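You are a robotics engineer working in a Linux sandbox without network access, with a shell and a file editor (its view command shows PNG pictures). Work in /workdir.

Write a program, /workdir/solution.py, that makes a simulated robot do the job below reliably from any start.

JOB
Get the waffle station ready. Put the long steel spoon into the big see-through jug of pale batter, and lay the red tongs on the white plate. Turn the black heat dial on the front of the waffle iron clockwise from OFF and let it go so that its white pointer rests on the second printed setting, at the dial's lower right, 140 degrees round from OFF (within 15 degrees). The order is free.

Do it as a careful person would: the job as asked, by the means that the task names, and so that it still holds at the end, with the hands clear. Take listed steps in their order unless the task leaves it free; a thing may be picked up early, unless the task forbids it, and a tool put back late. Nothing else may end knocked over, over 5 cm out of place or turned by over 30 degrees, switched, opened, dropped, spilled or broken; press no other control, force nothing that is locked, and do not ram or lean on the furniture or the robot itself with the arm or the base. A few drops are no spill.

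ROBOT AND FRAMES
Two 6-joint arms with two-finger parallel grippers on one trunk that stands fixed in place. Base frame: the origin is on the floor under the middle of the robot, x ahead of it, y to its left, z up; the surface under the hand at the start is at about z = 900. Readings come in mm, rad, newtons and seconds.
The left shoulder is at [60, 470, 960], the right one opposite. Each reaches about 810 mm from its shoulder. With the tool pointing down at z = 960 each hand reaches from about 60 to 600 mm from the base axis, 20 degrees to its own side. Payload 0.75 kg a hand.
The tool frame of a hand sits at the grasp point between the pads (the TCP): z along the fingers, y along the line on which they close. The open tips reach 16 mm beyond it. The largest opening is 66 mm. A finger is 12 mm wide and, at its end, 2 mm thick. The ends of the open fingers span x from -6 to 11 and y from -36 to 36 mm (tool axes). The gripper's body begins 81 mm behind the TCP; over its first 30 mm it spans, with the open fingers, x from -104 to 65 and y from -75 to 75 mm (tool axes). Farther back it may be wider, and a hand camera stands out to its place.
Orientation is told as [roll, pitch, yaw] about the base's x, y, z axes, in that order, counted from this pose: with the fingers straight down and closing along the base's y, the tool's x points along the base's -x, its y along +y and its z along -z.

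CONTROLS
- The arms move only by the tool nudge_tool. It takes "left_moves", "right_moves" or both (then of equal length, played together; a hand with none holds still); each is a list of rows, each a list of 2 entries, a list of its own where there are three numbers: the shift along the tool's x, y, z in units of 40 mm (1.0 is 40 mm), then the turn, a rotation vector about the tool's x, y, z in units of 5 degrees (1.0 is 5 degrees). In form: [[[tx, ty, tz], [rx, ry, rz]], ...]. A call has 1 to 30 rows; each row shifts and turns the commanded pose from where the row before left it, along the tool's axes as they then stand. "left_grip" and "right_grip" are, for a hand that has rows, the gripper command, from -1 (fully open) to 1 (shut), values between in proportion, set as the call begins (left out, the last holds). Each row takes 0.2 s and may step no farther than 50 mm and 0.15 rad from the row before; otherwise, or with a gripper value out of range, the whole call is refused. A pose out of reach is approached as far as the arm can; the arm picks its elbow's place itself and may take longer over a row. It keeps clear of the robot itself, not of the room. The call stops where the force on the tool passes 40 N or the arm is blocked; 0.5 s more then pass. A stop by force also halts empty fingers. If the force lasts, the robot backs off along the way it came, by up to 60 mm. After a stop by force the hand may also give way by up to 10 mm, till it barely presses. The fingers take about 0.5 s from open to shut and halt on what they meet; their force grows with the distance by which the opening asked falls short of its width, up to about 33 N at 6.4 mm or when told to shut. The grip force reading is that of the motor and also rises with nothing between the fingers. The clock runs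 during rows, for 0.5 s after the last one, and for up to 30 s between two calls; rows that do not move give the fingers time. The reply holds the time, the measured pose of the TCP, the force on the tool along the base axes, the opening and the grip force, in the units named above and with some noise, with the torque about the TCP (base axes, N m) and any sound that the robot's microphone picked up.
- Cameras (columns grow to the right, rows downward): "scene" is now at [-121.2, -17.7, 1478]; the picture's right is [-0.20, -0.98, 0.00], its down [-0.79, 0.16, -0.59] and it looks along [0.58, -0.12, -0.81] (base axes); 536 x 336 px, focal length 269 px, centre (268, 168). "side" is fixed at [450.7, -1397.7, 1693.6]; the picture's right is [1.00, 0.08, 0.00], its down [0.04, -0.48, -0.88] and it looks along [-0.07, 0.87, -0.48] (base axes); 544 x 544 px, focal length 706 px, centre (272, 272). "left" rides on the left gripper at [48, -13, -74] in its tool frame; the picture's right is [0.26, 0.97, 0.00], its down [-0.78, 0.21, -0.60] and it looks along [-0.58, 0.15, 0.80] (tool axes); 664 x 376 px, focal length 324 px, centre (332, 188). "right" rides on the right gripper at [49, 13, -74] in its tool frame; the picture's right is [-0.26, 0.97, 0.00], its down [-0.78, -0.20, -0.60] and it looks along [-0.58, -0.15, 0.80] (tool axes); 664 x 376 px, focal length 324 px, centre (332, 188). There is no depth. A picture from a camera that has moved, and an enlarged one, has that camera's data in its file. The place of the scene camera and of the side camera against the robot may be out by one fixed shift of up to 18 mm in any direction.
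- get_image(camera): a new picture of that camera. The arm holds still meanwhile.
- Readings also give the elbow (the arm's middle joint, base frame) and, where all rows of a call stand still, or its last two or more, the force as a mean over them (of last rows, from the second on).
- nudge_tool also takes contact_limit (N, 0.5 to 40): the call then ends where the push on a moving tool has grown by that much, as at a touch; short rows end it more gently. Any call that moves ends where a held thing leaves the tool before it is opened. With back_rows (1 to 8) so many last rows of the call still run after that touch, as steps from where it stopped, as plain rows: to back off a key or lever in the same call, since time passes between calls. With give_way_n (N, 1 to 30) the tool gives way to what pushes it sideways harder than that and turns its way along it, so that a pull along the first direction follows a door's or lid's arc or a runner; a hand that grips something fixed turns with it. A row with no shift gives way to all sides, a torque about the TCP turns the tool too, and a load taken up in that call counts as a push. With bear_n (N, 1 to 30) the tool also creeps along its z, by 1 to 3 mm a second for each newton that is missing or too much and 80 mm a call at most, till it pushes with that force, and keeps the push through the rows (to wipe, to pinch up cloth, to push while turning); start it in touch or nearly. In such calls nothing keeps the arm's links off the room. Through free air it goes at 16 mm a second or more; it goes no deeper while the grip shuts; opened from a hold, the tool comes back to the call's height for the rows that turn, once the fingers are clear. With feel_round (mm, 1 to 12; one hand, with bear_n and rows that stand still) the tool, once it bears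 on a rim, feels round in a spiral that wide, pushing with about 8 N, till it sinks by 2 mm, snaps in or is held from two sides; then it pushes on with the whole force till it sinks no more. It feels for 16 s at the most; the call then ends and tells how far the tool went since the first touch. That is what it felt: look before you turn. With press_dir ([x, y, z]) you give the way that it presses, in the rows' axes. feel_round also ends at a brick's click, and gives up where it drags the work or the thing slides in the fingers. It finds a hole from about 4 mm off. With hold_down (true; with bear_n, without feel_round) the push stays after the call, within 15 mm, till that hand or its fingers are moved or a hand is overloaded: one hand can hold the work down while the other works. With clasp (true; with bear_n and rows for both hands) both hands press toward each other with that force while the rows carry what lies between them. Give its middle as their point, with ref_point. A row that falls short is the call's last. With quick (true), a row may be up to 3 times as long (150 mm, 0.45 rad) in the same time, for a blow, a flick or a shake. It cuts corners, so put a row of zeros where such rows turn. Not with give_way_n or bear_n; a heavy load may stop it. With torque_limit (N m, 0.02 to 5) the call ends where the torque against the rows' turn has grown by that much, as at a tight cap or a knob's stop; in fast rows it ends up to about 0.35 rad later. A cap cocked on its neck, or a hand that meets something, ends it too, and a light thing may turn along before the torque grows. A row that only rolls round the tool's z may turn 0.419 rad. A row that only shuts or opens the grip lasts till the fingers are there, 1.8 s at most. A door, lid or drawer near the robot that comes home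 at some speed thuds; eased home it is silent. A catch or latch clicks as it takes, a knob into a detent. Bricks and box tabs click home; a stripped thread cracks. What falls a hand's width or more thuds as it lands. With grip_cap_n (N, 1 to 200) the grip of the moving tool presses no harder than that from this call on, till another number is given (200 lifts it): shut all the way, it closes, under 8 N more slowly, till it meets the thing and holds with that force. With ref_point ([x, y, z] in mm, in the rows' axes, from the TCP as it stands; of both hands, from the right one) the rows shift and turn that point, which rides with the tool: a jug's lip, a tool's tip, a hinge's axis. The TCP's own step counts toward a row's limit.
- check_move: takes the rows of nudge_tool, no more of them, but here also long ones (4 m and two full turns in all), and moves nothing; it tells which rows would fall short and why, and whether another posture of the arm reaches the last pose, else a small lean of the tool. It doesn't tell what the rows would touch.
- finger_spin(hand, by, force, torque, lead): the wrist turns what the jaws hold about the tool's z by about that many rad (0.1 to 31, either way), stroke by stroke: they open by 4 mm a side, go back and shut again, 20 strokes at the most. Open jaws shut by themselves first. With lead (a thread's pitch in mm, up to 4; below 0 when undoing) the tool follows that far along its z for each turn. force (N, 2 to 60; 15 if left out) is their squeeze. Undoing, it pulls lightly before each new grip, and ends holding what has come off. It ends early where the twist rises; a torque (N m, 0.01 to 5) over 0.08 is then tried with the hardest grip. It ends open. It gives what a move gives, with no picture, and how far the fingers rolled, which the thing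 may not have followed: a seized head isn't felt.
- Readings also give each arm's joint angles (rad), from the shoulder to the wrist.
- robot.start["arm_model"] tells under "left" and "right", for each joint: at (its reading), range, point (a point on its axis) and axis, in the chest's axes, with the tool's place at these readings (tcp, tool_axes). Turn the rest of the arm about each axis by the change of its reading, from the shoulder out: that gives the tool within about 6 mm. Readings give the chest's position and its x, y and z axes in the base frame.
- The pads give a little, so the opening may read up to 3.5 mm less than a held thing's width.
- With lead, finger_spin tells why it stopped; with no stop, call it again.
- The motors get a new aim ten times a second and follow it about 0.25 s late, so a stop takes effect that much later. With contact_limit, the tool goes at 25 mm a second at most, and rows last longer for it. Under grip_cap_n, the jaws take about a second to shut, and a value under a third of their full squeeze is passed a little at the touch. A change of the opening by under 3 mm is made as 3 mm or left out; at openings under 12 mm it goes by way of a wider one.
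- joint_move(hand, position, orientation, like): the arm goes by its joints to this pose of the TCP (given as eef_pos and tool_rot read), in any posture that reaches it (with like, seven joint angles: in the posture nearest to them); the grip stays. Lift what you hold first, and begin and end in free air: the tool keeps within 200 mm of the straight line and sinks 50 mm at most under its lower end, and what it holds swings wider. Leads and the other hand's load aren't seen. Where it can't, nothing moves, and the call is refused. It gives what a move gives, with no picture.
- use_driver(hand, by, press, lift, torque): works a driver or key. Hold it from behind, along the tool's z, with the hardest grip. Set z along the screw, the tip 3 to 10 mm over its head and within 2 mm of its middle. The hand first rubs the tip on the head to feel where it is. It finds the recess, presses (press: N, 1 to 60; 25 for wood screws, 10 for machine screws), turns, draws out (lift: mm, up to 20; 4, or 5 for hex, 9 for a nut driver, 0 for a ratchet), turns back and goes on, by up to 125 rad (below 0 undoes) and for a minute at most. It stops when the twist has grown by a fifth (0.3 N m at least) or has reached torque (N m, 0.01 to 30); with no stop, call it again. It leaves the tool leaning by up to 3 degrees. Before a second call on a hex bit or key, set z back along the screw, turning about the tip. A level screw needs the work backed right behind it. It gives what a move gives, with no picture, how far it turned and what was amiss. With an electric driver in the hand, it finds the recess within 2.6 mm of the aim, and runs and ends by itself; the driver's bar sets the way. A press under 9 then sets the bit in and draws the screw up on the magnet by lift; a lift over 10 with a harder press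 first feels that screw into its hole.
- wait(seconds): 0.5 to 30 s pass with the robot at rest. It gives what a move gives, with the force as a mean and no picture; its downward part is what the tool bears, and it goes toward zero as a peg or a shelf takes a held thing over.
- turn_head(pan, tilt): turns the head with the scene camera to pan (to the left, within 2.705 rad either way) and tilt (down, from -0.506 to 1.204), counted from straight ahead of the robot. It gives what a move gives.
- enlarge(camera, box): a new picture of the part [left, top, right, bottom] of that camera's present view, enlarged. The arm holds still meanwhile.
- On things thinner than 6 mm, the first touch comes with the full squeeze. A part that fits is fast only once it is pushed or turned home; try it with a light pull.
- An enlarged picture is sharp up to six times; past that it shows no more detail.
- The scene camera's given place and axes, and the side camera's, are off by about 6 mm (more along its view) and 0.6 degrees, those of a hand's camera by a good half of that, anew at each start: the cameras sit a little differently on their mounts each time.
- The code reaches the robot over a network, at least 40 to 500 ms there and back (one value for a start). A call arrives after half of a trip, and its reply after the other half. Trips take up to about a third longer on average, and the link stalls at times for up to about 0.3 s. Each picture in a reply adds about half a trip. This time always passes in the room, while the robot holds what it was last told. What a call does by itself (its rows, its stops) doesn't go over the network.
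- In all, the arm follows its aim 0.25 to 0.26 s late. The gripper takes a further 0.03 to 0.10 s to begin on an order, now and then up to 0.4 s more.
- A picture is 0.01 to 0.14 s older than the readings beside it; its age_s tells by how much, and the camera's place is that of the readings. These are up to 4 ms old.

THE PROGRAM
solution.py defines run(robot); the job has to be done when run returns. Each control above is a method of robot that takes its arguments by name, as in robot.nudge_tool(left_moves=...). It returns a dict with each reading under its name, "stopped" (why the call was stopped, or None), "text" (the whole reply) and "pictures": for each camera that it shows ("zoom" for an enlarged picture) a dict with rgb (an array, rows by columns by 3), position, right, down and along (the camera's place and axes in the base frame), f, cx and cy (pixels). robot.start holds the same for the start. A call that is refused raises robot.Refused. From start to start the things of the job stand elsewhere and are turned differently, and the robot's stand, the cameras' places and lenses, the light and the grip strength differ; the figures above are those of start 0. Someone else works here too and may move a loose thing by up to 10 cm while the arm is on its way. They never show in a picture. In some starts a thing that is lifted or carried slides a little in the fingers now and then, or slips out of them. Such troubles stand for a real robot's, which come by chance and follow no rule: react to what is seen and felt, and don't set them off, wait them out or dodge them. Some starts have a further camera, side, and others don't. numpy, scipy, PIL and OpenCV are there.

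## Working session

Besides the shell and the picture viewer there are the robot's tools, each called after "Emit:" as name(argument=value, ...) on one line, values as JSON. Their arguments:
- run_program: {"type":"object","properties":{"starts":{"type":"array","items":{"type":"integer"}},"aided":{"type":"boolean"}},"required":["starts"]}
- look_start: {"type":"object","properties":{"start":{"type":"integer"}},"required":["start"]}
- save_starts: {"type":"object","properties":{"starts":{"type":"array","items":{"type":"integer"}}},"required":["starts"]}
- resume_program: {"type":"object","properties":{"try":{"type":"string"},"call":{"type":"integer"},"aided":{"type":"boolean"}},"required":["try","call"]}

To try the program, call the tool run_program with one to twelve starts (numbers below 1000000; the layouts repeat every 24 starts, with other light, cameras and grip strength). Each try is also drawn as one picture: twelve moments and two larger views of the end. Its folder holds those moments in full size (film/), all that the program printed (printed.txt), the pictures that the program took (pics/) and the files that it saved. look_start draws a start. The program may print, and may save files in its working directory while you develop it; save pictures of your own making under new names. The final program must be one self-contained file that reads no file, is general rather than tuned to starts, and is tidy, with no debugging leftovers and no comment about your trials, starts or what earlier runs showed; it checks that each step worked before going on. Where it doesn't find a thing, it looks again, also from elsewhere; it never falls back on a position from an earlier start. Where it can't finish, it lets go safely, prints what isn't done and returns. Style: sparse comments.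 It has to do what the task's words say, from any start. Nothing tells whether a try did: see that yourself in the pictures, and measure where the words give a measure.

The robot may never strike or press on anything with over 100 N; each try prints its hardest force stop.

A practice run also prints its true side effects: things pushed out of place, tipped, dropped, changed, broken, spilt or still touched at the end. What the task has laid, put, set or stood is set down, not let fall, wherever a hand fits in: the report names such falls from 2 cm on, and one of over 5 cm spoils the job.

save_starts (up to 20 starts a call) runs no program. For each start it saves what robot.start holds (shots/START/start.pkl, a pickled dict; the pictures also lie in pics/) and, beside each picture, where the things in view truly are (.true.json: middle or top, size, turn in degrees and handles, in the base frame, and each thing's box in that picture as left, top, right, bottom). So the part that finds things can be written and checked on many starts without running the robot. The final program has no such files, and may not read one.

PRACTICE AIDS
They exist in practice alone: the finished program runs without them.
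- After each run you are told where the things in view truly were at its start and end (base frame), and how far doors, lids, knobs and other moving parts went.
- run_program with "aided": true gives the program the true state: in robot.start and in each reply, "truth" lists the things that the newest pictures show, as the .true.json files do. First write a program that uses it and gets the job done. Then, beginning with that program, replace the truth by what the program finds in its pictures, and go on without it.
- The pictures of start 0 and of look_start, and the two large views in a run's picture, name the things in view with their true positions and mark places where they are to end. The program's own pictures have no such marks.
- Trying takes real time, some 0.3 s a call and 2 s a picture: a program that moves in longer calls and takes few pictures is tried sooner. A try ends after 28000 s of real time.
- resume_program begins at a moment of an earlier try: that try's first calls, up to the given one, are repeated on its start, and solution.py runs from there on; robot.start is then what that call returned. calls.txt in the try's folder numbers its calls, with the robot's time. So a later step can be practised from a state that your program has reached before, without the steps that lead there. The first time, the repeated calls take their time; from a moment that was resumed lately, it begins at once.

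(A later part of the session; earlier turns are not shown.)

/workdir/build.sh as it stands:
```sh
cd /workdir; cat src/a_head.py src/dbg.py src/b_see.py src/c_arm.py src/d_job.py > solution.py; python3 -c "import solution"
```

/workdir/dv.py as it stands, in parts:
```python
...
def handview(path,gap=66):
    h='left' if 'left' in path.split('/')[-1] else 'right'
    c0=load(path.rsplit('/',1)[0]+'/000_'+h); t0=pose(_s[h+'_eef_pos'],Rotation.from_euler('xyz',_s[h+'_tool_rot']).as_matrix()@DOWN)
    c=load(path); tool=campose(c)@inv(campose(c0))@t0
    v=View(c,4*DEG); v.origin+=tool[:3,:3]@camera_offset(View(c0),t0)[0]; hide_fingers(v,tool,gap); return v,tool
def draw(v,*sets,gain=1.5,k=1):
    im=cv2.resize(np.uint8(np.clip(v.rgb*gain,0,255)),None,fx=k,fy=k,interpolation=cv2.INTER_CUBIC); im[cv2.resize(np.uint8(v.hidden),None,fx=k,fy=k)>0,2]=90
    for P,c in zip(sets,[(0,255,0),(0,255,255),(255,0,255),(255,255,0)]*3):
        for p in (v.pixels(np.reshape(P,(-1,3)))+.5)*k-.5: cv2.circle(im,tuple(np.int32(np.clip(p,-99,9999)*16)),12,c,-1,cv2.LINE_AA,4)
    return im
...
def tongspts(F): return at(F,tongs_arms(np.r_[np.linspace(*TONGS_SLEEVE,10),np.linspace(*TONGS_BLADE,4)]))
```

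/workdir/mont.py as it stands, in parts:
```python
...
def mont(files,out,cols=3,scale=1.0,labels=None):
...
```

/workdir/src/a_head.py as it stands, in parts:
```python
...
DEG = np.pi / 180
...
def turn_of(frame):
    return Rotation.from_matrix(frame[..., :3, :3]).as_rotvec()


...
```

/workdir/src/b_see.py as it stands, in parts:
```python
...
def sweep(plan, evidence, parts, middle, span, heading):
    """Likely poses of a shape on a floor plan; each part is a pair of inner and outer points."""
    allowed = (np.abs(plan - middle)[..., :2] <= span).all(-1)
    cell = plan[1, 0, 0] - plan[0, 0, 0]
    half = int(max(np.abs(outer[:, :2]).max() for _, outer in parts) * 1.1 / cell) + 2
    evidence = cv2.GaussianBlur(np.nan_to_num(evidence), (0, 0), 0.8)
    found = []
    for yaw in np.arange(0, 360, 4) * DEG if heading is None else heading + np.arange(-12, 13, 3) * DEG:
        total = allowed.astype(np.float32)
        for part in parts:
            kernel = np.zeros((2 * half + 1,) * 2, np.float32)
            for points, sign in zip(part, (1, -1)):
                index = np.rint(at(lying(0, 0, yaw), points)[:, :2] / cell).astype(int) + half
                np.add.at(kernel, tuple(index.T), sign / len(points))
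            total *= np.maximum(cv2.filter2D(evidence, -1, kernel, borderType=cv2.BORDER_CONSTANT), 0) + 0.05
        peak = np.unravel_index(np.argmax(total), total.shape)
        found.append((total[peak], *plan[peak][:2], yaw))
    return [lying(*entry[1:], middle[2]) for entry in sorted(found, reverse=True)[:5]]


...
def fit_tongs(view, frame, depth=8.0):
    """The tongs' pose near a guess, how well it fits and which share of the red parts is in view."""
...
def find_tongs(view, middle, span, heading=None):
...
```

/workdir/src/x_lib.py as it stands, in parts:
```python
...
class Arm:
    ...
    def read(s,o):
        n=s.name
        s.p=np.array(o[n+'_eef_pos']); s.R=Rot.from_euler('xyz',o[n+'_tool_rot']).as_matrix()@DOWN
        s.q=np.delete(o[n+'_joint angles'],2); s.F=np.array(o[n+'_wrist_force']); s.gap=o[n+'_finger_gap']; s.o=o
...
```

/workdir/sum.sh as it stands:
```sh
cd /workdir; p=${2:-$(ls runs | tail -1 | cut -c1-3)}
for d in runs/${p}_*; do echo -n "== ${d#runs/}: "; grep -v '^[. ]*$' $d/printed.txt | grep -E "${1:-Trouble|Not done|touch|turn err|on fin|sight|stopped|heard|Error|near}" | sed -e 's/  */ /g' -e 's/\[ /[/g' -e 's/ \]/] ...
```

Emit:
run_program(starts=[1,5,7,14,17,19], aided=true)

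```text
start 1: the program crashed; ended at 87 s after 51 calls; force stops 0; side effects: none; picture: runs/018_start1/film.png
truly, at the start (base frame, mm): spoon middle [390.0, 195.0, 909.0], turned 66.0 degrees; batter jug middle [592.0, 273.0, 973.0], turned 17.0 degrees; tongs middle [300.0, -151.0, 915.0], turned -123.0 degrees; side plate middle [361.0, -463.0, 910.0], turned -11.0 degrees; waffle heat dial middle [532.0, 31.0, 964.0], turned to 0.0 degrees (shut 0.0, open 210.0); blender speed dial middle [650.0, 721.0, 1066.0], turned to 0.0 degrees (shut 0.0, open 120.0)
truly, at the end (base frame, mm): spoon middle [390.0, 195.0, 909.0], turned 66.0 degrees; batter jug middle [592.0, 273.0, 973.0], turned 17.0 degrees; tongs middle [300.0, -151.0, 915.0], turned -123.0 degrees; side plate middle [361.0, -463.0, 910.0], turned -11.0 degrees; waffle heat dial middle [532.0, 31.0, 964.0], turned to 140.7 degrees (shut 0.0, open 210.0); top counter unit drawer middle [452.0, -99.0, 779.0], slid to 0.0 (shut 0.0, open 475.0); waffle iron lid middle [711.0, -68.0, 1127.0], turned to -0.0 degrees (shut 0.0, open 86.0); waffle iron middle [742.0, -68.0, 1040.0], turned -90.0 degrees; second counter unit drawer middle [452.0, -99.0, 635.0], slid to 0.0 (shut 0.0, open 475.0); jar lid middle [768.0, 342.0, 1026.0], turned 125.0 degrees; jar mug middle [758.0, 356.0, 964.0], turned 125.0 degrees
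truly, parts that move: waffle heat dial turns from 0 (shut) to 210 (open) degrees: 0 at the start, 0 to 140.7 on the way, 140.7 at the end; blender speed dial turns from 0 (shut) to 120 (open) degrees: 0 at the start, 0 to 0 on the way, 0 at the end; top counter unit drawer slides from 0 (shut) to 475 (open) mm: 0 at the start, 0 to 0 on the way, 0 at the end; second counter unit drawer slides from 0 (shut) to 475 (open) mm: 0 at the start, 0 to 0 on the way, 0 at the end; waffle iron lid turns from 0 (shut) to 86 (open) degrees: -0 at the start, -0 to -0 on the way, -0 at the end
 -0.7 -0.4]
     #42 t69.3 l 1 {} [490.3  61.4 973.7] F [ 10. -12.  -4.] gap 66.00 0.10  0.00
   reach err [ 1.3 -1.  -3. ] [ 0.1 -0.   0. ]
 sight dial 0.73 [551.8  56.3 957.3][-2.8  3.6  4.3] [11.9  7.  -6.7]
     #44 t71.5 l 2 {'_grip': 0.27} [490.2  62.3 973. ] F [  8. -10.  -4.] gap 23.70 0.10  0.00
     #45 t72.7 l 2 {} [507.8  66.1 967.5] F [-11.  13.   2.] gap 23.70 0.00  0.00
   reach err [-4.1  2.  -8.3] [0.1 0.9 0.6]
     #46 t73.7 l 1 {} [512.2  63.9 975.2] F [-10.  13.   2.] gap 23.70 0.00  0.00
   reach err [ 0.3 -0.2 -0.6] [-0.3  0.   0. ]
     #47 t75.1 l 3 {} [522.3  58.8 968.3] F [-20.  17.   5.] gap 23.70 0.10  -0.00
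   on fin [-2.2  0.   0.8]
     #48 t77.9 l 6 {'cap_n': 10.0, '_grip': 1.0} [523.9  57.8 967.8] F [-12.  10.   2.] gap 11.70 8.20  -0.00
     #50 t84.5 l 2 {'_grip': 0.15} [522.8  56.  961.3] F [-6.  5.  1.] gap 28.10 0.00  140.70
     #51 t86.9 l 8 {} [ 477.7   77.3 1001.3] F [ 13. -14.  -2.] gap 28.10 0.10  140.70
Traceback (most recent call last):
  File "solution.py", line 1176, in run
    steps[name]()
    ~~~~~~~~~~~^^
  File "solution.py", line 1126, in turn_dial
    arm.roll(turn_of(inv(tools[0]) @ tools[-1])[2] + turn_of(inv(arm.tool) @ tools[0])[2], PIVOT)
    ~~~~~~~~^^^^^^^^^^^^^^^^^^^^^^^^^^^^^^^^^^^^^^^^^^^^^^^^^^^^^^^^^^^^^^^^^^^^^^^^^^^^^^^^^^^^^
  File "solution.py", line 746, in roll
    if not self.send(rows, ref_point=list(pivot), **OPT) or self.gap < EMPTY_GAP:
           ~~~~~~~~~^^^^^^^^^^^^^^^^^^^^^^^^^^^^^^^^^^^^
  File "solution.py", line 649, in send
    reply = self.robot.nudge_tool(**{self.name + "_moves": rows}, **options)
  File "solution.py", line 186, in f
    DBG(f'     #{s.n} t{o["time"]}',h[0],len(a[h+'_moves']),{k[-5:]:round(float(v),2) for k,v in a.items() if 'moves' not in k and 'dir' not in k},np.array(o[h+'_eef_pos']),'F',np.array(o[h+'_wrist_force']).round(),'gap',o[h+'_finger_gap'],o[h+'_gripper_force'],str(o['stopped'] or '')[:70],t.get('waffle heat dial',{}).get('now',''),*[l[:150] for l in o['text'].split('\n') if not l.startswith(('left_','right_','chest','head','time','left joints','right joints','stopped'))])
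                                                                          ~~~~~^^^
TypeError: float() argument must be a string or a real number, not 'list'

start 5: the program crashed; ended at 107 s after 62 calls; force stops 0; side effects: none; picture: runs/018_start5/film.png
truly, at the start (base frame, mm): spoon middle [333.0, 164.0, 909.0], turned -179.0 degrees; batter jug middle [517.0, 303.0, 973.0], turned -163.0 degrees; tongs middle [339.0, -90.0, 915.0], turned -61.0 degrees; side plate middle [445.0, -447.0, 910.0], turned -4.0 degrees; waffle heat dial middle [532.0, 31.0, 964.0], turned to 0.0 degrees (shut 0.0, open 210.0)
truly, at the end (base frame, mm): spoon middle [333.0, 164.0, 909.0], turned -179.0 degrees; batter jug middle [517.0, 303.0, 973.0], turned -163.0 degrees; tongs middle [474.0, -462.0, 932.0], turned -114.0 degrees; side plate middle [445.0, -447.0, 910.0], turned -4.0 degrees; waffle heat dial middle [532.0, 31.0, 964.0], turned to 146.9 degrees (shut 0.0, open 210.0); top counter unit drawer middle [452.0, -99.0, 779.0], slid to 0.0 (shut 0.0, open 475.0); waffle iron lid middle [711.0, -68.0, 1127.0], turned to -0.0 degrees (shut 0.0, open 86.0); waffle iron middle [742.0, -68.0, 1040.0], turned -90.0 degrees; second counter unit drawer middle [452.0, -99.0, 635.0], slid to 0.0 (shut 0.0, open 475.0); jar lid middle [768.0, 351.0, 1026.0], turned 125.0 degrees; jar mug middle [758.0, 365.0, 964.0], turned 125.0 degrees
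truly, parts that move: waffle heat dial turns from 0 (shut) to 210 (open) degrees: 0 at the start, 0 to 146.9 on the way, 146.9 at the end; top counter unit drawer slides from 0 (shut) to 475 (open) mm: 0 at the start, 0 to 0 on the way, 0 at the end; second counter unit drawer slides from 0 (shut) to 475 (open) mm: 0 at the start, 0 to 0 on the way, 0 at the end; waffle iron lid turns from 0 (shut) to 86 (open) degrees: -0 at the start, -0 to -0 on the way, -0 at the end
[18.7 -8.9 -0.9]
     #51 t88.3 l 4 {} [481.   28.3 981.6] F [-7. 11.  2.] gap 65.90 0.00  0.00
   reach err [-1.1 -5.6 -0.4] [ 0.8  0.2 -0. ]
 sight dial 0.45 [541.6  35.  963.6][-2.   1.8  1.3] [18.9 -8.4 -0.4]
     #53 t90.6 l 2 {'_grip': 0.27} [481.7  27.  981.4] F [-8. 15. -1.] gap 24.40 0.00  0.00
     #54 t91.8 l 2 {} [498.9  36.3 976.7] F [-10.  15.   0.] gap 24.40 0.10  0.00
   reach err [-0.8  1.6 -4.7] [-0.4 -0.   0.1]
     #55 t92.9 l 1 {} [500.   34.2 980.1] F [-10.  12.  -1.] gap 24.40 0.10  0.00
   reach err [ 0.3 -0.5 -1.3] [-0.1  0.1  0.1]
     #56 t94.3 l 3 {} [513.5  34.2 971.3] F [-12.  16.   0.] gap 24.40 0.10  0.00
   on fin [ 0.1 -0.5 -1.9]
     #57 t97.4 l 6 {'cap_n': 10.0, '_grip': 1.0} [514.4  33.7 970.8] F [-8. 12.  1.] gap 7.80 17.90  -0.00
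     #59 t104.1 l 2 {'_grip': 0.15} [509.2  29.7 965.6] F [-1.  0.  0.] gap 27.80 0.00  146.80
     #60 t106.4 l 7 {} [ 463.7   30.4 1000.5] F [ 11. -20.  -2.] gap 28.10 0.10  146.90
Traceback (most recent call last):
  File "solution.py", line 1176, in run
    steps[name]()
    ~~~~~~~~~~~^^
  File "solution.py", line 1126, in turn_dial
    arm.roll(turn_of(inv(tools[0]) @ tools[-1])[2] + turn_of(inv(arm.tool) @ tools[0])[2], PIVOT)
    ~~~~~~~~^^^^^^^^^^^^^^^^^^^^^^^^^^^^^^^^^^^^^^^^^^^^^^^^^^^^^^^^^^^^^^^^^^^^^^^^^^^^^^^^^^^^^
  File "solution.py", line 746, in roll
    if not self.send(rows, ref_point=list(pivot), **OPT) or self.gap < EMPTY_GAP:
           ~~~~~~~~~^^^^^^^^^^^^^^^^^^^^^^^^^^^^^^^^^^^^
  File "solution.py", line 649, in send
    reply = self.robot.nudge_tool(**{self.name + "_moves": rows}, **options)
  File "solution.py", line 186, in f
    DBG(f'     #{s.n} t{o["time"]}',h[0],len(a[h+'_moves']),{k[-5:]:round(float(v),2) for k,v in a.items() if 'moves' not in k and 'dir' not in k},np.array(o[h+'_eef_pos']),'F',np.array(o[h+'_wrist_force']).round(),'gap',o[h+'_finger_gap'],o[h+'_gripper_force'],str(o['stopped'] or '')[:70],t.get('waffle heat dial',{}).get('now',''),*[l[:150] for l in o['text'].split('\n') if not l.startswith(('left_','right_','chest','head','time','left joints','right joints','stopped'))])
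                                                                          ~~~~~^^^
TypeError: float() argument must be a string or a real number, not 'list'

start 7: the program crashed; ended at 60 s after 28 calls; force stops 0; side effects: none; picture: runs/018_start7/film.png
truly, at the start (base frame, mm): spoon middle [305.0, 378.0, 909.0], turned 71.0 degrees; batter jug middle [583.0, 437.0, 973.0], turned -43.0 degrees; tongs middle [386.0, 177.0, 915.0], turned -12.0 degrees; side plate middle [384.0, -67.0, 910.0], turned -157.0 degrees; waffle heat dial middle [532.0, 31.0, 964.0], turned to 0.0 degrees (shut 0.0, open 210.0)
truly, at the end (base frame, mm): spoon middle [305.0, 378.0, 909.0], turned 71.0 degrees; batter jug middle [583.0, 437.0, 973.0], turned -43.0 degrees; tongs middle [386.0, 177.0, 915.0], turned -12.0 degrees; side plate middle [384.0, -67.0, 910.0], turned -157.0 degrees; waffle heat dial middle [532.0, 31.0, 964.0], turned to 141.8 degrees (shut 0.0, open 210.0); top counter unit drawer middle [452.0, -99.0, 779.0], slid to 0.0 (shut 0.0, open 475.0); waffle iron lid middle [711.0, -68.0, 1127.0], turned to -0.0 degrees (shut 0.0, open 86.0); waffle iron middle [742.0, -68.0, 1040.0], turned -90.0 degrees; second counter unit drawer middle [452.0, -99.0, 635.0], slid to 0.0 (shut 0.0, open 475.0)
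truly, parts that move: waffle heat dial turns from 0 (shut) to 210 (open) degrees: 0 at the start, 0 to 141.8 on the way, 141.8 at the end; top counter unit drawer slides from 0 (shut) to 475 (open) mm: 0 at the start, 0 to 0 on the way, 0 at the end; waffle iron lid turns from 0 (shut) to 86 (open) degrees: -0 at the start, -0 to -0 on the way, -0 at the end; second counter unit drawer slides from 0 (shut) to 475 (open) mm: 0 at the start, 0 to 0 on the way, 0 at the end
27} [483.9  43.2 974.8] F [  5. -10.  -1.] gap 24.00 0.10  0.00
     #20 t40.0 l 2 {} [501.7  45.4 968.9] F [-13.  15.   0.] gap 24.00 0.10  0.00
   reach err [-1.8  2.1 -8. ] [-0.8  0.9  0.4]
     #21 t41.5 l 2 {} [504.8  43.8 972. ] F [-2.  2. -5.] gap 24.00 0.00  0.00
   reach err [ 1.3  0.5 -4.9] [-0.1  0.1  0.6]
     #22 t42.7 l 1 {} [504.6  43.  973.4] F [-0.  2. -9.] gap 24.00 0.00  0.00
   reach err [ 1.1 -0.3 -3.5] [0.1 0.1 0.3]
     #23 t43.9 l 1 {} [504.2  42.8 976.7] F [-1.  2. -9.] gap 24.00 0.20  0.00
   reach err [ 0.7 -0.5 -0.2] [0.3 0.1 0. ]
     #24 t46.0 l 5 {} [513.9  41.2 967.5] F [-12.  15.  -0.] gap 24.00 0.10  0.00
   on fin [-2.7  0.2 -0.5]
     #25 t49.4 l 6 {'cap_n': 10.0, '_grip': 1.0} [514.8  39.2 967.6] F [-5.  5.  4.] gap 9.20 18.00  -0.00
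     #27 t56.7 l 2 {'_grip': 0.15} [511.9  35.7 966. ] F [-2.  1.  2.] gap 28.20 0.10  141.60
     #28 t59.3 l 8 {} [ 466.4   45.5 1006.1] F [ 12. -17.  -2.] gap 28.20 0.10  141.80
Traceback (most recent call last):
  File "solution.py", line 1176, in run
    steps[name]()
    ~~~~~~~~~~~^^
  File "solution.py", line 1126, in turn_dial
    arm.roll(turn_of(inv(tools[0]) @ tools[-1])[2] + turn_of(inv(arm.tool) @ tools[0])[2], PIVOT)
    ~~~~~~~~^^^^^^^^^^^^^^^^^^^^^^^^^^^^^^^^^^^^^^^^^^^^^^^^^^^^^^^^^^^^^^^^^^^^^^^^^^^^^^^^^^^^^
  File "solution.py", line 746, in roll
    if not self.send(rows, ref_point=list(pivot), **OPT) or self.gap < EMPTY_GAP:
           ~~~~~~~~~^^^^^^^^^^^^^^^^^^^^^^^^^^^^^^^^^^^^
  File "solution.py", line 649, in send
    reply = self.robot.nudge_tool(**{self.name + "_moves": rows}, **options)
  File "solution.py", line 186, in f
    DBG(f'     #{s.n} t{o["time"]}',h[0],len(a[h+'_moves']),{k[-5:]:round(float(v),2) for k,v in a.items() if 'moves' not in k and 'dir' not in k},np.array(o[h+'_eef_pos']),'F',np.array(o[h+'_wrist_force']).round(),'gap',o[h+'_finger_gap'],o[h+'_gripper_force'],str(o['stopped'] or '')[:70],t.get('waffle heat dial',{}).get('now',''),*[l[:150] for l in o['text'].split('\n') if not l.startswith(('left_','right_','chest','head','time','left joints','right joints','stopped'))])
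                                                                          ~~~~~^^^
TypeError: float() argument must be a string or a real number, not 'list'

start 14: the program crashed; ended at 76 s after 52 calls; force stops 0; side effects: none; picture: runs/018_start14/film.png
truly, at the start (base frame, mm): spoon middle [347.0, 174.0, 909.0], turned 160.0 degrees; batter jug middle [537.0, 153.0, 973.0], turned -79.0 degrees; tongs middle [367.0, -154.0, 915.0], turned 141.0 degrees; side plate middle [360.0, -507.0, 910.0], turned -151.0 degrees; waffle heat dial middle [532.0, -19.0, 964.0], turned to 0.0 degrees (shut 0.0, open 210.0); blender speed dial middle [650.0, 671.0, 1066.0], turned to 0.0 degrees (shut 0.0, open 120.0)
truly, at the end (base frame, mm): spoon middle [347.0, 174.0, 909.0], turned 160.0 degrees; batter jug middle [537.0, 153.0, 973.0], turned -79.0 degrees; tongs middle [367.0, -154.0, 915.0], turned 141.0 degrees; side plate middle [360.0, -507.0, 910.0], turned -151.0 degrees; waffle heat dial middle [532.0, -19.0, 964.0], turned to 67.8 degrees (shut 0.0, open 210.0); top counter unit drawer middle [452.0, -149.0, 779.0], slid to 0.0 (shut 0.0, open 475.0); waffle iron lid middle [711.0, -118.0, 1127.0], turned to -0.0 degrees (shut 0.0, open 86.0); waffle iron middle [741.0, -118.0, 1040.0], turned -90.0 degrees; second counter unit drawer middle [452.0, -149.0, 635.0], slid to 0.0 (shut 0.0, open 475.0); jar lid middle [768.0, 268.0, 1026.0], turned 125.0 degrees; jar mug middle [758.0, 282.0, 964.0], turned 125.0 degrees; blender speed dial middle [650.0, 671.0, 1066.0], turned to 0.0 degrees (shut 0.0, open 120.0)
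truly, parts that move: waffle heat dial turns from 0 (shut) to 210 (open) degrees: 0 at the start, 0 to 67.8 on the way, 67.8 at the end; blender speed dial turns from 0 (shut) to 120 (open) degrees: 0 at the start, 0 to 0 on the way, 0 at the end; top counter unit drawer slides from 0 (shut) to 475 (open) mm: 0 at the start, 0 to 0 on the way, 0 at the end; waffle iron lid turns from 0 (shut) to 86 (open) degrees: -0 at the start, -0 to -0 on the way, -0 at the end; second counter unit drawer slides from 0 (shut) to 475 (open) mm: 0 at the start, 0 to 0 on the way, 0 at the end
3  1.1 -0.9] [-0.3 -0.3 -0.1]
 sight dial 0.55 [539.8 -27.6 955. ][ 3.2  2.  -1.8] [-24.5  -1.6  -9. ]
     #44 t62.0 r 2 {'_grip': 0.27} [480.1 -21.9 975. ] F [6. 9. 2.] gap 24.20 0.10  0.00
     #45 t63.0 r 2 {} [494.9 -28.7 966.2] F [-12. -19.   0.] gap 24.20 0.10  0.00
   reach err [-3.  -1.5 -6.7] [ 0.6  0.4 -1. ]
     #46 t63.8 r 1 {} [497.3 -27.4 969.9] F [ -9. -12.  -3.] gap 24.20 0.00  0.00
   reach err [-0.6 -0.2 -3. ] [ 0.3  0.2 -0.2]
     #47 t64.7 r 1 {} [499.  -25.9 972.8] F [ 9. 15. -2.] gap 24.20 0.10  0.00
   reach err [ 1.1  1.3 -0.1] [-0.2 -0.1  0.2]
     #48 t66.3 r 5 {} [510.5 -29.1 959.6] F [-12. -17.   2.] gap 24.20 0.00  0.00
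   on fin [-1.2 -1.9 -5.1]
     #49 t69.1 r 6 {'cap_n': 10.0, '_grip': 1.0} [511.3 -26.9 958.8] F [-2.  2.  4.] gap 8.00 15.20  -0.00
     #51 t73.6 r 2 {'_grip': 0.15} [510.  -25.9 955.8] F [3. 8. 3.] gap 28.40 0.70  67.80
     #52 t75.8 r 8 {} [462.1 -28.2 993.3] F [11. 21. -2.] gap 28.30 0.10  67.80
Traceback (most recent call last):
  File "solution.py", line 1176, in run
    steps[name]()
    ~~~~~~~~~~~^^
  File "solution.py", line 1126, in turn_dial
    arm.roll(turn_of(inv(tools[0]) @ tools[-1])[2] + turn_of(inv(arm.tool) @ tools[0])[2], PIVOT)
    ~~~~~~~~^^^^^^^^^^^^^^^^^^^^^^^^^^^^^^^^^^^^^^^^^^^^^^^^^^^^^^^^^^^^^^^^^^^^^^^^^^^^^^^^^^^^^
  File "solution.py", line 746, in roll
    if not self.send(rows, ref_point=list(pivot), **OPT) or self.gap < EMPTY_GAP:
           ~~~~~~~~~^^^^^^^^^^^^^^^^^^^^^^^^^^^^^^^^^^^^
  File "solution.py", line 649, in send
    reply = self.robot.nudge_tool(**{self.name + "_moves": rows}, **options)
  File "solution.py", line 186, in f
    DBG(f'     #{s.n} t{o["time"]}',h[0],len(a[h+'_moves']),{k[-5:]:round(float(v),2) for k,v in a.items() if 'moves' not in k and 'dir' not in k},np.array(o[h+'_eef_pos']),'F',np.array(o[h+'_wrist_force']).round(),'gap',o[h+'_finger_gap'],o[h+'_gripper_force'],str(o['stopped'] or '')[:70],t.get('waffle heat dial',{}).get('now',''),*[l[:150] for l in o['text'].split('\n') if not l.startswith(('left_','right_','chest','head','time','left joints','right joints','stopped'))])
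                                                                          ~~~~~^^^
TypeError: float() argument must be a string or a real number, not 'list'

start 17: the program ran to its end; ended at 398 s after 219 calls; force stops 0; side effects: none; picture: runs/018_start17/film.png
truly, at the start (base frame, mm): spoon middle [339.0, 196.0, 909.0], turned -4.0 degrees; batter jug middle [570.0, 252.0, 973.0], turned -129.0 degrees; tongs middle [342.0, 2.0, 915.0], turned -172.0 degrees; side plate middle [348.0, -241.0, 910.0], turned 11.0 degrees; waffle heat dial middle [532.0, -69.0, 964.0], turned to 0.0 degrees (shut 0.0, open 210.0); blender speed dial middle [650.0, 621.0, 1066.0], turned to 0.0 degrees (shut 0.0, open 120.0); pulse key middle [655.0, 691.0, 1059.0], slid to -0.0 (shut 0.0, open 2.0)
truly, at the end (base frame, mm): spoon middle [596.0, 247.0, 992.0], turned 149.0 degrees; batter jug middle [568.0, 251.0, 973.0], turned -132.0 degrees; tongs middle [329.0, -233.0, 932.0], turned 90.0 degrees; side plate middle [348.0, -241.0, 910.0], turned 12.0 degrees; waffle heat dial middle [532.0, -69.0, 964.0], turned to 0.0 degrees (shut 0.0, open 210.0); blender speed dial middle [650.0, 621.0, 1066.0], turned to 0.0 degrees (shut 0.0, open 120.0)
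truly, parts that move: waffle heat dial turns from 0 (shut) to 210 (open) degrees: 0 at the start, 0 to 0 on the way, 0 at the end; blender speed dial turns from 0 (shut) to 120 (open) degrees: 0 at the start, 0 to 0 on the way, 0 at the end; pulse key slides from 0 (shut) to 2 (open) mm: -0 at the start, -0 to -0 on the way, -0 at the end; top counter unit drawer slides from 0 (shut) to 475 (open) mm: 0 at the start, 0 to 0 on the way, 0 at the end; waffle iron lid turns from 0 (shut) to 86 (open) degrees: -0 at the start, -0 to -0 on the way, -0 at the end; second counter unit drawer slides from 0 (shut) to 475 (open) mm: 0 at the start, 0 to 0 on the way, 0 at the end; frothing disc turns from 0 (shut) to 360 (open) degrees: 0 at the start, 0 to 0 on the way, 0 at the end; blender hood turns from 0 (shut) to 98 (open) degrees: -0 at the start, -0 to -0 on the way, -0 at the end
                                                                                                                                                                                                                                                                                                                                                                                                                                                                                                                                                                                                                                                                                                                                                                                                                                                                                                                                                                                                                                                                                                                                                                                                                                                                                                                                                                                                                                                                                                                                                                 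                                                                                                                                                                                                                                                                                                                                                                                                                                                                                                                                                                                                                                                                                                                                                                                                                                                                                                                                                                                                                                 .

start 19: the program ran to its end; ended at 333 s after 205 calls; force stops 2, the hardest at 40 N; side effects: none; picture: runs/018_start19/film.png
truly, at the start (base frame, mm): spoon middle [337.0, 185.0, 909.0], turned 89.0 degrees; batter jug middle [577.0, 313.0, 973.0], turned 50.0 degrees; tongs middle [431.0, -113.0, 915.0], turned -82.0 degrees; side plate middle [313.0, -396.0, 910.0], turned 164.0 degrees; waffle heat dial middle [532.0, -69.0, 964.0], turned to 0.0 degrees (shut 0.0, open 210.0); blender speed dial middle [650.0, 621.0, 1066.0], turned to 0.0 degrees (shut 0.0, open 120.0); pulse key middle [655.0, 691.0, 1059.0], slid to -0.0 (shut 0.0, open 2.0)
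truly, at the end (base frame, mm): spoon middle [577.0, 285.0, 990.0], turned 150.0 degrees; batter jug middle [577.0, 311.0, 973.0], turned 47.0 degrees; tongs middle [379.0, -59.0, 915.0], turned -47.0 degrees; side plate middle [313.0, -396.0, 910.0], turned 164.0 degrees; waffle heat dial middle [532.0, -69.0, 964.0], turned to 0.0 degrees (shut 0.0, open 210.0); blender speed dial middle [650.0, 621.0, 1066.0], turned to 0.0 degrees (shut 0.0, open 120.0)
truly, parts that move: waffle heat dial turns from 0 (shut) to 210 (open) degrees: 0 at the start, 0 to 0 on the way, 0 at the end; blender speed dial turns from 0 (shut) to 120 (open) degrees: 0 at the start, 0 to 0 on the way, 0 at the end; pulse key slides from 0 (shut) to 2 (open) mm: -0 at the start, -0 to -0 on the way, -0 at the end; top counter unit drawer slides from 0 (shut) to 475 (open) mm: 0 at the start, 0 to 0 on the way, 0 at the end; waffle iron lid turns from 0 (shut) to 86 (open) degrees: -0 at the start, -0 to -0 on the way, -0 at the end; second counter unit drawer slides from 0 (shut) to 475 (open) mm: 0 at the start, 0 to 0 on the way, 0 at the end; frothing disc turns from 0 (shut) to 360 (open) degrees: 0 at the start, 0 to 0 on the way, 0 at the end; blender hood turns from 0 (shut) to 98 (open) degrees: -0 at the start, -0 to -0 on the way, -0 at the end
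                                                                                                                                                                                                                                                                                                                                                                                                                                                                                                                                                                                                                                                                                                                                                                                                                                                                                                                                                                                                                                                                                                                                                                                                                                                                                                                                                                                                                                                                                                                                                                                                                                                                                                                                                                                                                                                                                                                                                                                                                                                                                                                                                                                                                                                                                                                                                                                                                                                                                                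                                                                                                  .
```

```bash
cd /workdir && bash sum.sh
```

```text
== 018_start1:  tongs 0.35;Trouble: the hand's camera does not find the tongs; tongs 0.35;Trouble: the hand's camera does not find the tongs; tongs 0.35;Trouble: the hand's camera does not find the tongs; dial 0.73; dial 0.73; on fin [-2.2 0. 0.8]; DBG(f' #{s.n} t{o["time"]}',h[0],len(a[h+'_moves']),{k[-5:]:round(float(v),2) for k,v in a.items() if 'moves' not in k and 'dir' not in k},np.array(o[h+'_eef_pos']),'F',;TypeError: float() argument must be a string or a real number, not 'list';
== 018_start14:  tongs 0.36;Trouble: the hand's camera does not find the tongs; tongs 0.35;Trouble: the hand's camera does not find the tongs; tongs 0.33;Trouble: the hand's camera does not find the tongs; dial 0.73; dial 0.55; on fin [-1.2 -1.9 -5.1]; DBG(f' #{s.n} t{o["time"]}',h[0],len(a[h+'_moves']),{k[-5:]:round(float(v),2) for k,v in a.items() if 'moves' not in k and 'dir' not in k},np.array(o[h+'_eef_pos']),'F',;TypeError: float() argument must be a string or a real number, not 'list';
== 018_start17:  tongs 0.38;Trouble: the hand's camera does not find the tongs; tongs 0.38;Trouble: the hand's camera does not find the tongs; tongs 0.38;Trouble: the hand's camera does not find the tongs; dial 0.64; dial 0.45;Trouble: the left arm does not reach there; dial 0.64; dial 0.55;Trouble: the left arm does not reach there; dial 0.64; dial 0.55;Trouble: the left arm does not reach there; jug 0.46; spoon 0.87; n 0.20;Trouble: the spoon cannot be seen under the hand; jug 0.41; spoon 0.88; n 0.86; T-0.8; T-2.2; tongs 0.40;Trouble: the hand's camera does not find the tongs; tongs 0.37;Trouble: the hand's camera does not find the tongs; tongs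 1.00; n 1.00; T-3.4; plate 0.91; T-1.8; dial 0.55; dial 0;Trouble: the hand's camera does not find the dial; dial 0.55; dial 0;Trouble: the hand's camera does not find the dial; dial 0.64; dial 0;Trouble: the hand's camera does not find the dial;Not done: dial on its second setting;
== 018_start19:  tongs 0.92; n 0.23;Trouble: the tongs cannot be seen under the hand; tongs 0.96; n 0.94; T-0.1; T-2.9; tongs 0.38;Trouble: the hand's camera does not find the tongs; dial 0.55; dial 0.45;Trouble: the left arm does not reach there; dial 0.64; dial 0.45;Trouble: the left arm does not reach there; dial 0.64; #101 t156.8 l 1 {} [489.7 -52.7 970.1] F [4. -8. 5.] gap 65.60 0.00 stopped in row 1 (left hand): the force on the tool passed its limit a 0.00 stops so far: 1, the hard;Trouble: the left arm was stopped: stopped in row 1 (left hand): the force on the tool passed its limit at 40 N (the readings are from after the stop); the commanded pose; jug 0.44; spoon 0.87; n 0.94; T2.; T-0.1; tongs 0.38;Trouble: the hand's camera does not find the tongs; tongs 0.38;Trouble: the hand's camera does not find the tongs; tongs 0.38;Trouble: the hand's camera does not find the tongs; dial 0.64; dial 0.45;Trouble: the left arm does not reach there; dial 0.64; dial 0.45; #183 t302.3 l 6 {} [487.8 -52.9 987.4] F [-12. 24. -4.] gap 28.00 0.00 stopped in row 2 (left hand): the force on the tool passed its limit a 0.00 stops so far: 2, the h;Trouble: the left arm was stopped: stopped in row 2 (left hand): the force on the tool passed its limit at 40 N (the readings are from after the stop); the commanded pose; dial 0.55; dial 0.45;Trouble: the left arm does not reach there;Not done: tongs on the plate;Not done: dial on its second setting;
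== 018_start5:  tongs 0.96; n 0.88; T-5.7; plate 0.66; T-2.6; dial 0.45; dial 0.45; on fin [0.1 -0.5 -1.9]; DBG(f' #{s.n} t{o["time"]}',h[0],len(a[h+'_moves']),{k[-5:]:round(float(v),2) for k,v in a.items() if 'moves' not in k and 'dir' not in k},np.array(o[h+'_eef_pos']),'F',;TypeError: float() argument must be a string or a real number, not 'list';
== 018_start7:  dial 0.64; dial 0.55; on fin [-2.7 0.2 -0.5]; DBG(f' #{s.n} t{o["time"]}',h[0],len(a[h+'_moves']),{k[-5:]:round(float(v),2) for k,v in a.items() if 'moves' not in k and 'dir' not in k},np.array(o[h+'_eef_pos']),'F',;TypeError: float() argument must be a string or a real number, not 'list';
```

```bash
cd /workdir && cat > ed.py <<'E'
A,B,C,D,G=('/workdir/src/'+n for n in ('a_head.py','b_see.py','c_arm.py','d_job.py','dbg.py'))
def sub(f,a,b,n=1):
    s=open(f).read(); assert s.count(a)>=1,(f,a); open(f,'w').write(s.replace(a,b) if n==0 else s.replace(a,b,n))
E
python3 - <<'E'
from ed import *
sub(G,"'moves' not in k and 'dir' not in k","not isinstance(v,list)")
sub(B,'''    evidence = cv2.GaussianBlur(np.nan_to_num(evidence), (0, 0), 0.8)
''','''    unseen = np.float32(np.isnan(evidence)) / 2
    evidence = cv2.GaussianBlur(np.nan_to_num(evidence), (0, 0), 0.8)
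''')
sub(B,'''            total *= np.maximum(cv2.filter2D(evidence, -1, kernel, borderType=cv2.BORDER_CONSTANT), 0) + 0.05
''','''            response = cv2.filter2D(evidence, -1, kernel, borderType=cv2.BORDER_CONSTANT)
            if heading is not None:
                response += cv2.filter2D(unseen, -1, np.maximum(kernel, 0))
            total *= np.maximum(response, 0) + 0.05
''')
E
bash build.sh; cat > t15.py <<'E'
from dv import *
import re
S.QUIET=True
ims=[]
for d in ['017_start1','017_start14','017_start17','018_start1','018_start14','018_start17']:
    p=sorted(glob.glob(f'runs/{d}/pics/*_right.png'))[1][:-4]
    v,t=handview(p)
    l=[l for l in open(f'runs/{d}/printed.txt') if 'spot tongs' in l][0]
    a=[np.array(x.split(),float) for x in re.findall(r'\[([^\]]*)\]',l)]
    F,q=find_tongs(v,a[0],60,a[2][2]*DEG); print(q,F[:3,3]-a[0],turn_of(F)/DEG-a[2],fit_tongs(v,F)[1:])
    if '018' in d: ims.append(draw(v,tongspts(F),gain=1.3))
for p in sorted(glob.glob(f'runs/018_start17/pics/*t.png'))[-2:]:
    v,t=handview(p[:-4]); ims.append(draw(v)); print(p)
mont(ims,'v/a.png',3,.7)
E
python3 t15.py; grep stroke runs/018_start1[79]/printed.txt
```

```text
1.0 [  8.5 -19.5  -4.7] [ 0.  0. -3.] (np.float64(1.0), np.float64(0.6666666666666666))
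1.0 [-36.7  19.9   1.9] [ 0.   0.  -2.1] (np.float64(1.0), np.float64(0.5625))
1.0 [ 12.4   1.4 -13.3] [0.  0.  0.3] (np.float64(1.0), np.float64(0.6666666666666666))
1.0 [  9.4 -19.6  -5.5] [ 0.   0.  -3.3] (np.float64(1.0), np.float64(0.6666666666666666))
1.0 [-29.2  11.4  -7.6] [ 0.   0.  -2.4] (np.float64(1.0), np.float64(0.6666666666666666))
1.0 [ 6.7  0.2 -9.6] [0.  0.  0.9] (np.float64(1.0), np.float64(0.7083333333333334))
runs/018_start17/pics/244_right.png
runs/018_start17/pics/246_right.png
runs/018_start17/printed.txt: stroke -0.00 left 0 24 [  1.1 140. ]
runs/018_start17/printed.txt: stroke -0.00 left 0 24 [  1.1 140. ]
runs/018_start17/printed.txt: stroke -0.00 left 0 24 [  0.4 140. ]
runs/018_start17/printed.txt: stroke 0.04 right -20 34 [180.8 320. ]
runs/018_start17/printed.txt: stroke 0.04 right -20 34 [180.4 320. ]
runs/018_start17/printed.txt: stroke 0.04 right -20 34 [181.1 320. ]
runs/018_start19/printed.txt: stroke -0.21 left -5 34 [ -0.8 140. ]
runs/018_start19/printed.txt: stroke -0.21 left -5 34 [ -1.1 140. ]
runs/018_start19/printed.txt: stroke -0.21 left -5 34 [ -0.8 140. ]
runs/018_start19/printed.txt: stroke -0.21 left -5 34 [ -0.8 140. ]
runs/018_start19/printed.txt: stroke -0.21 left -5 34 [ -0.8 140. ]
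runs/018_start19/printed.txt: stroke -0.21 left -5 34 [  0.4 140. ]
```

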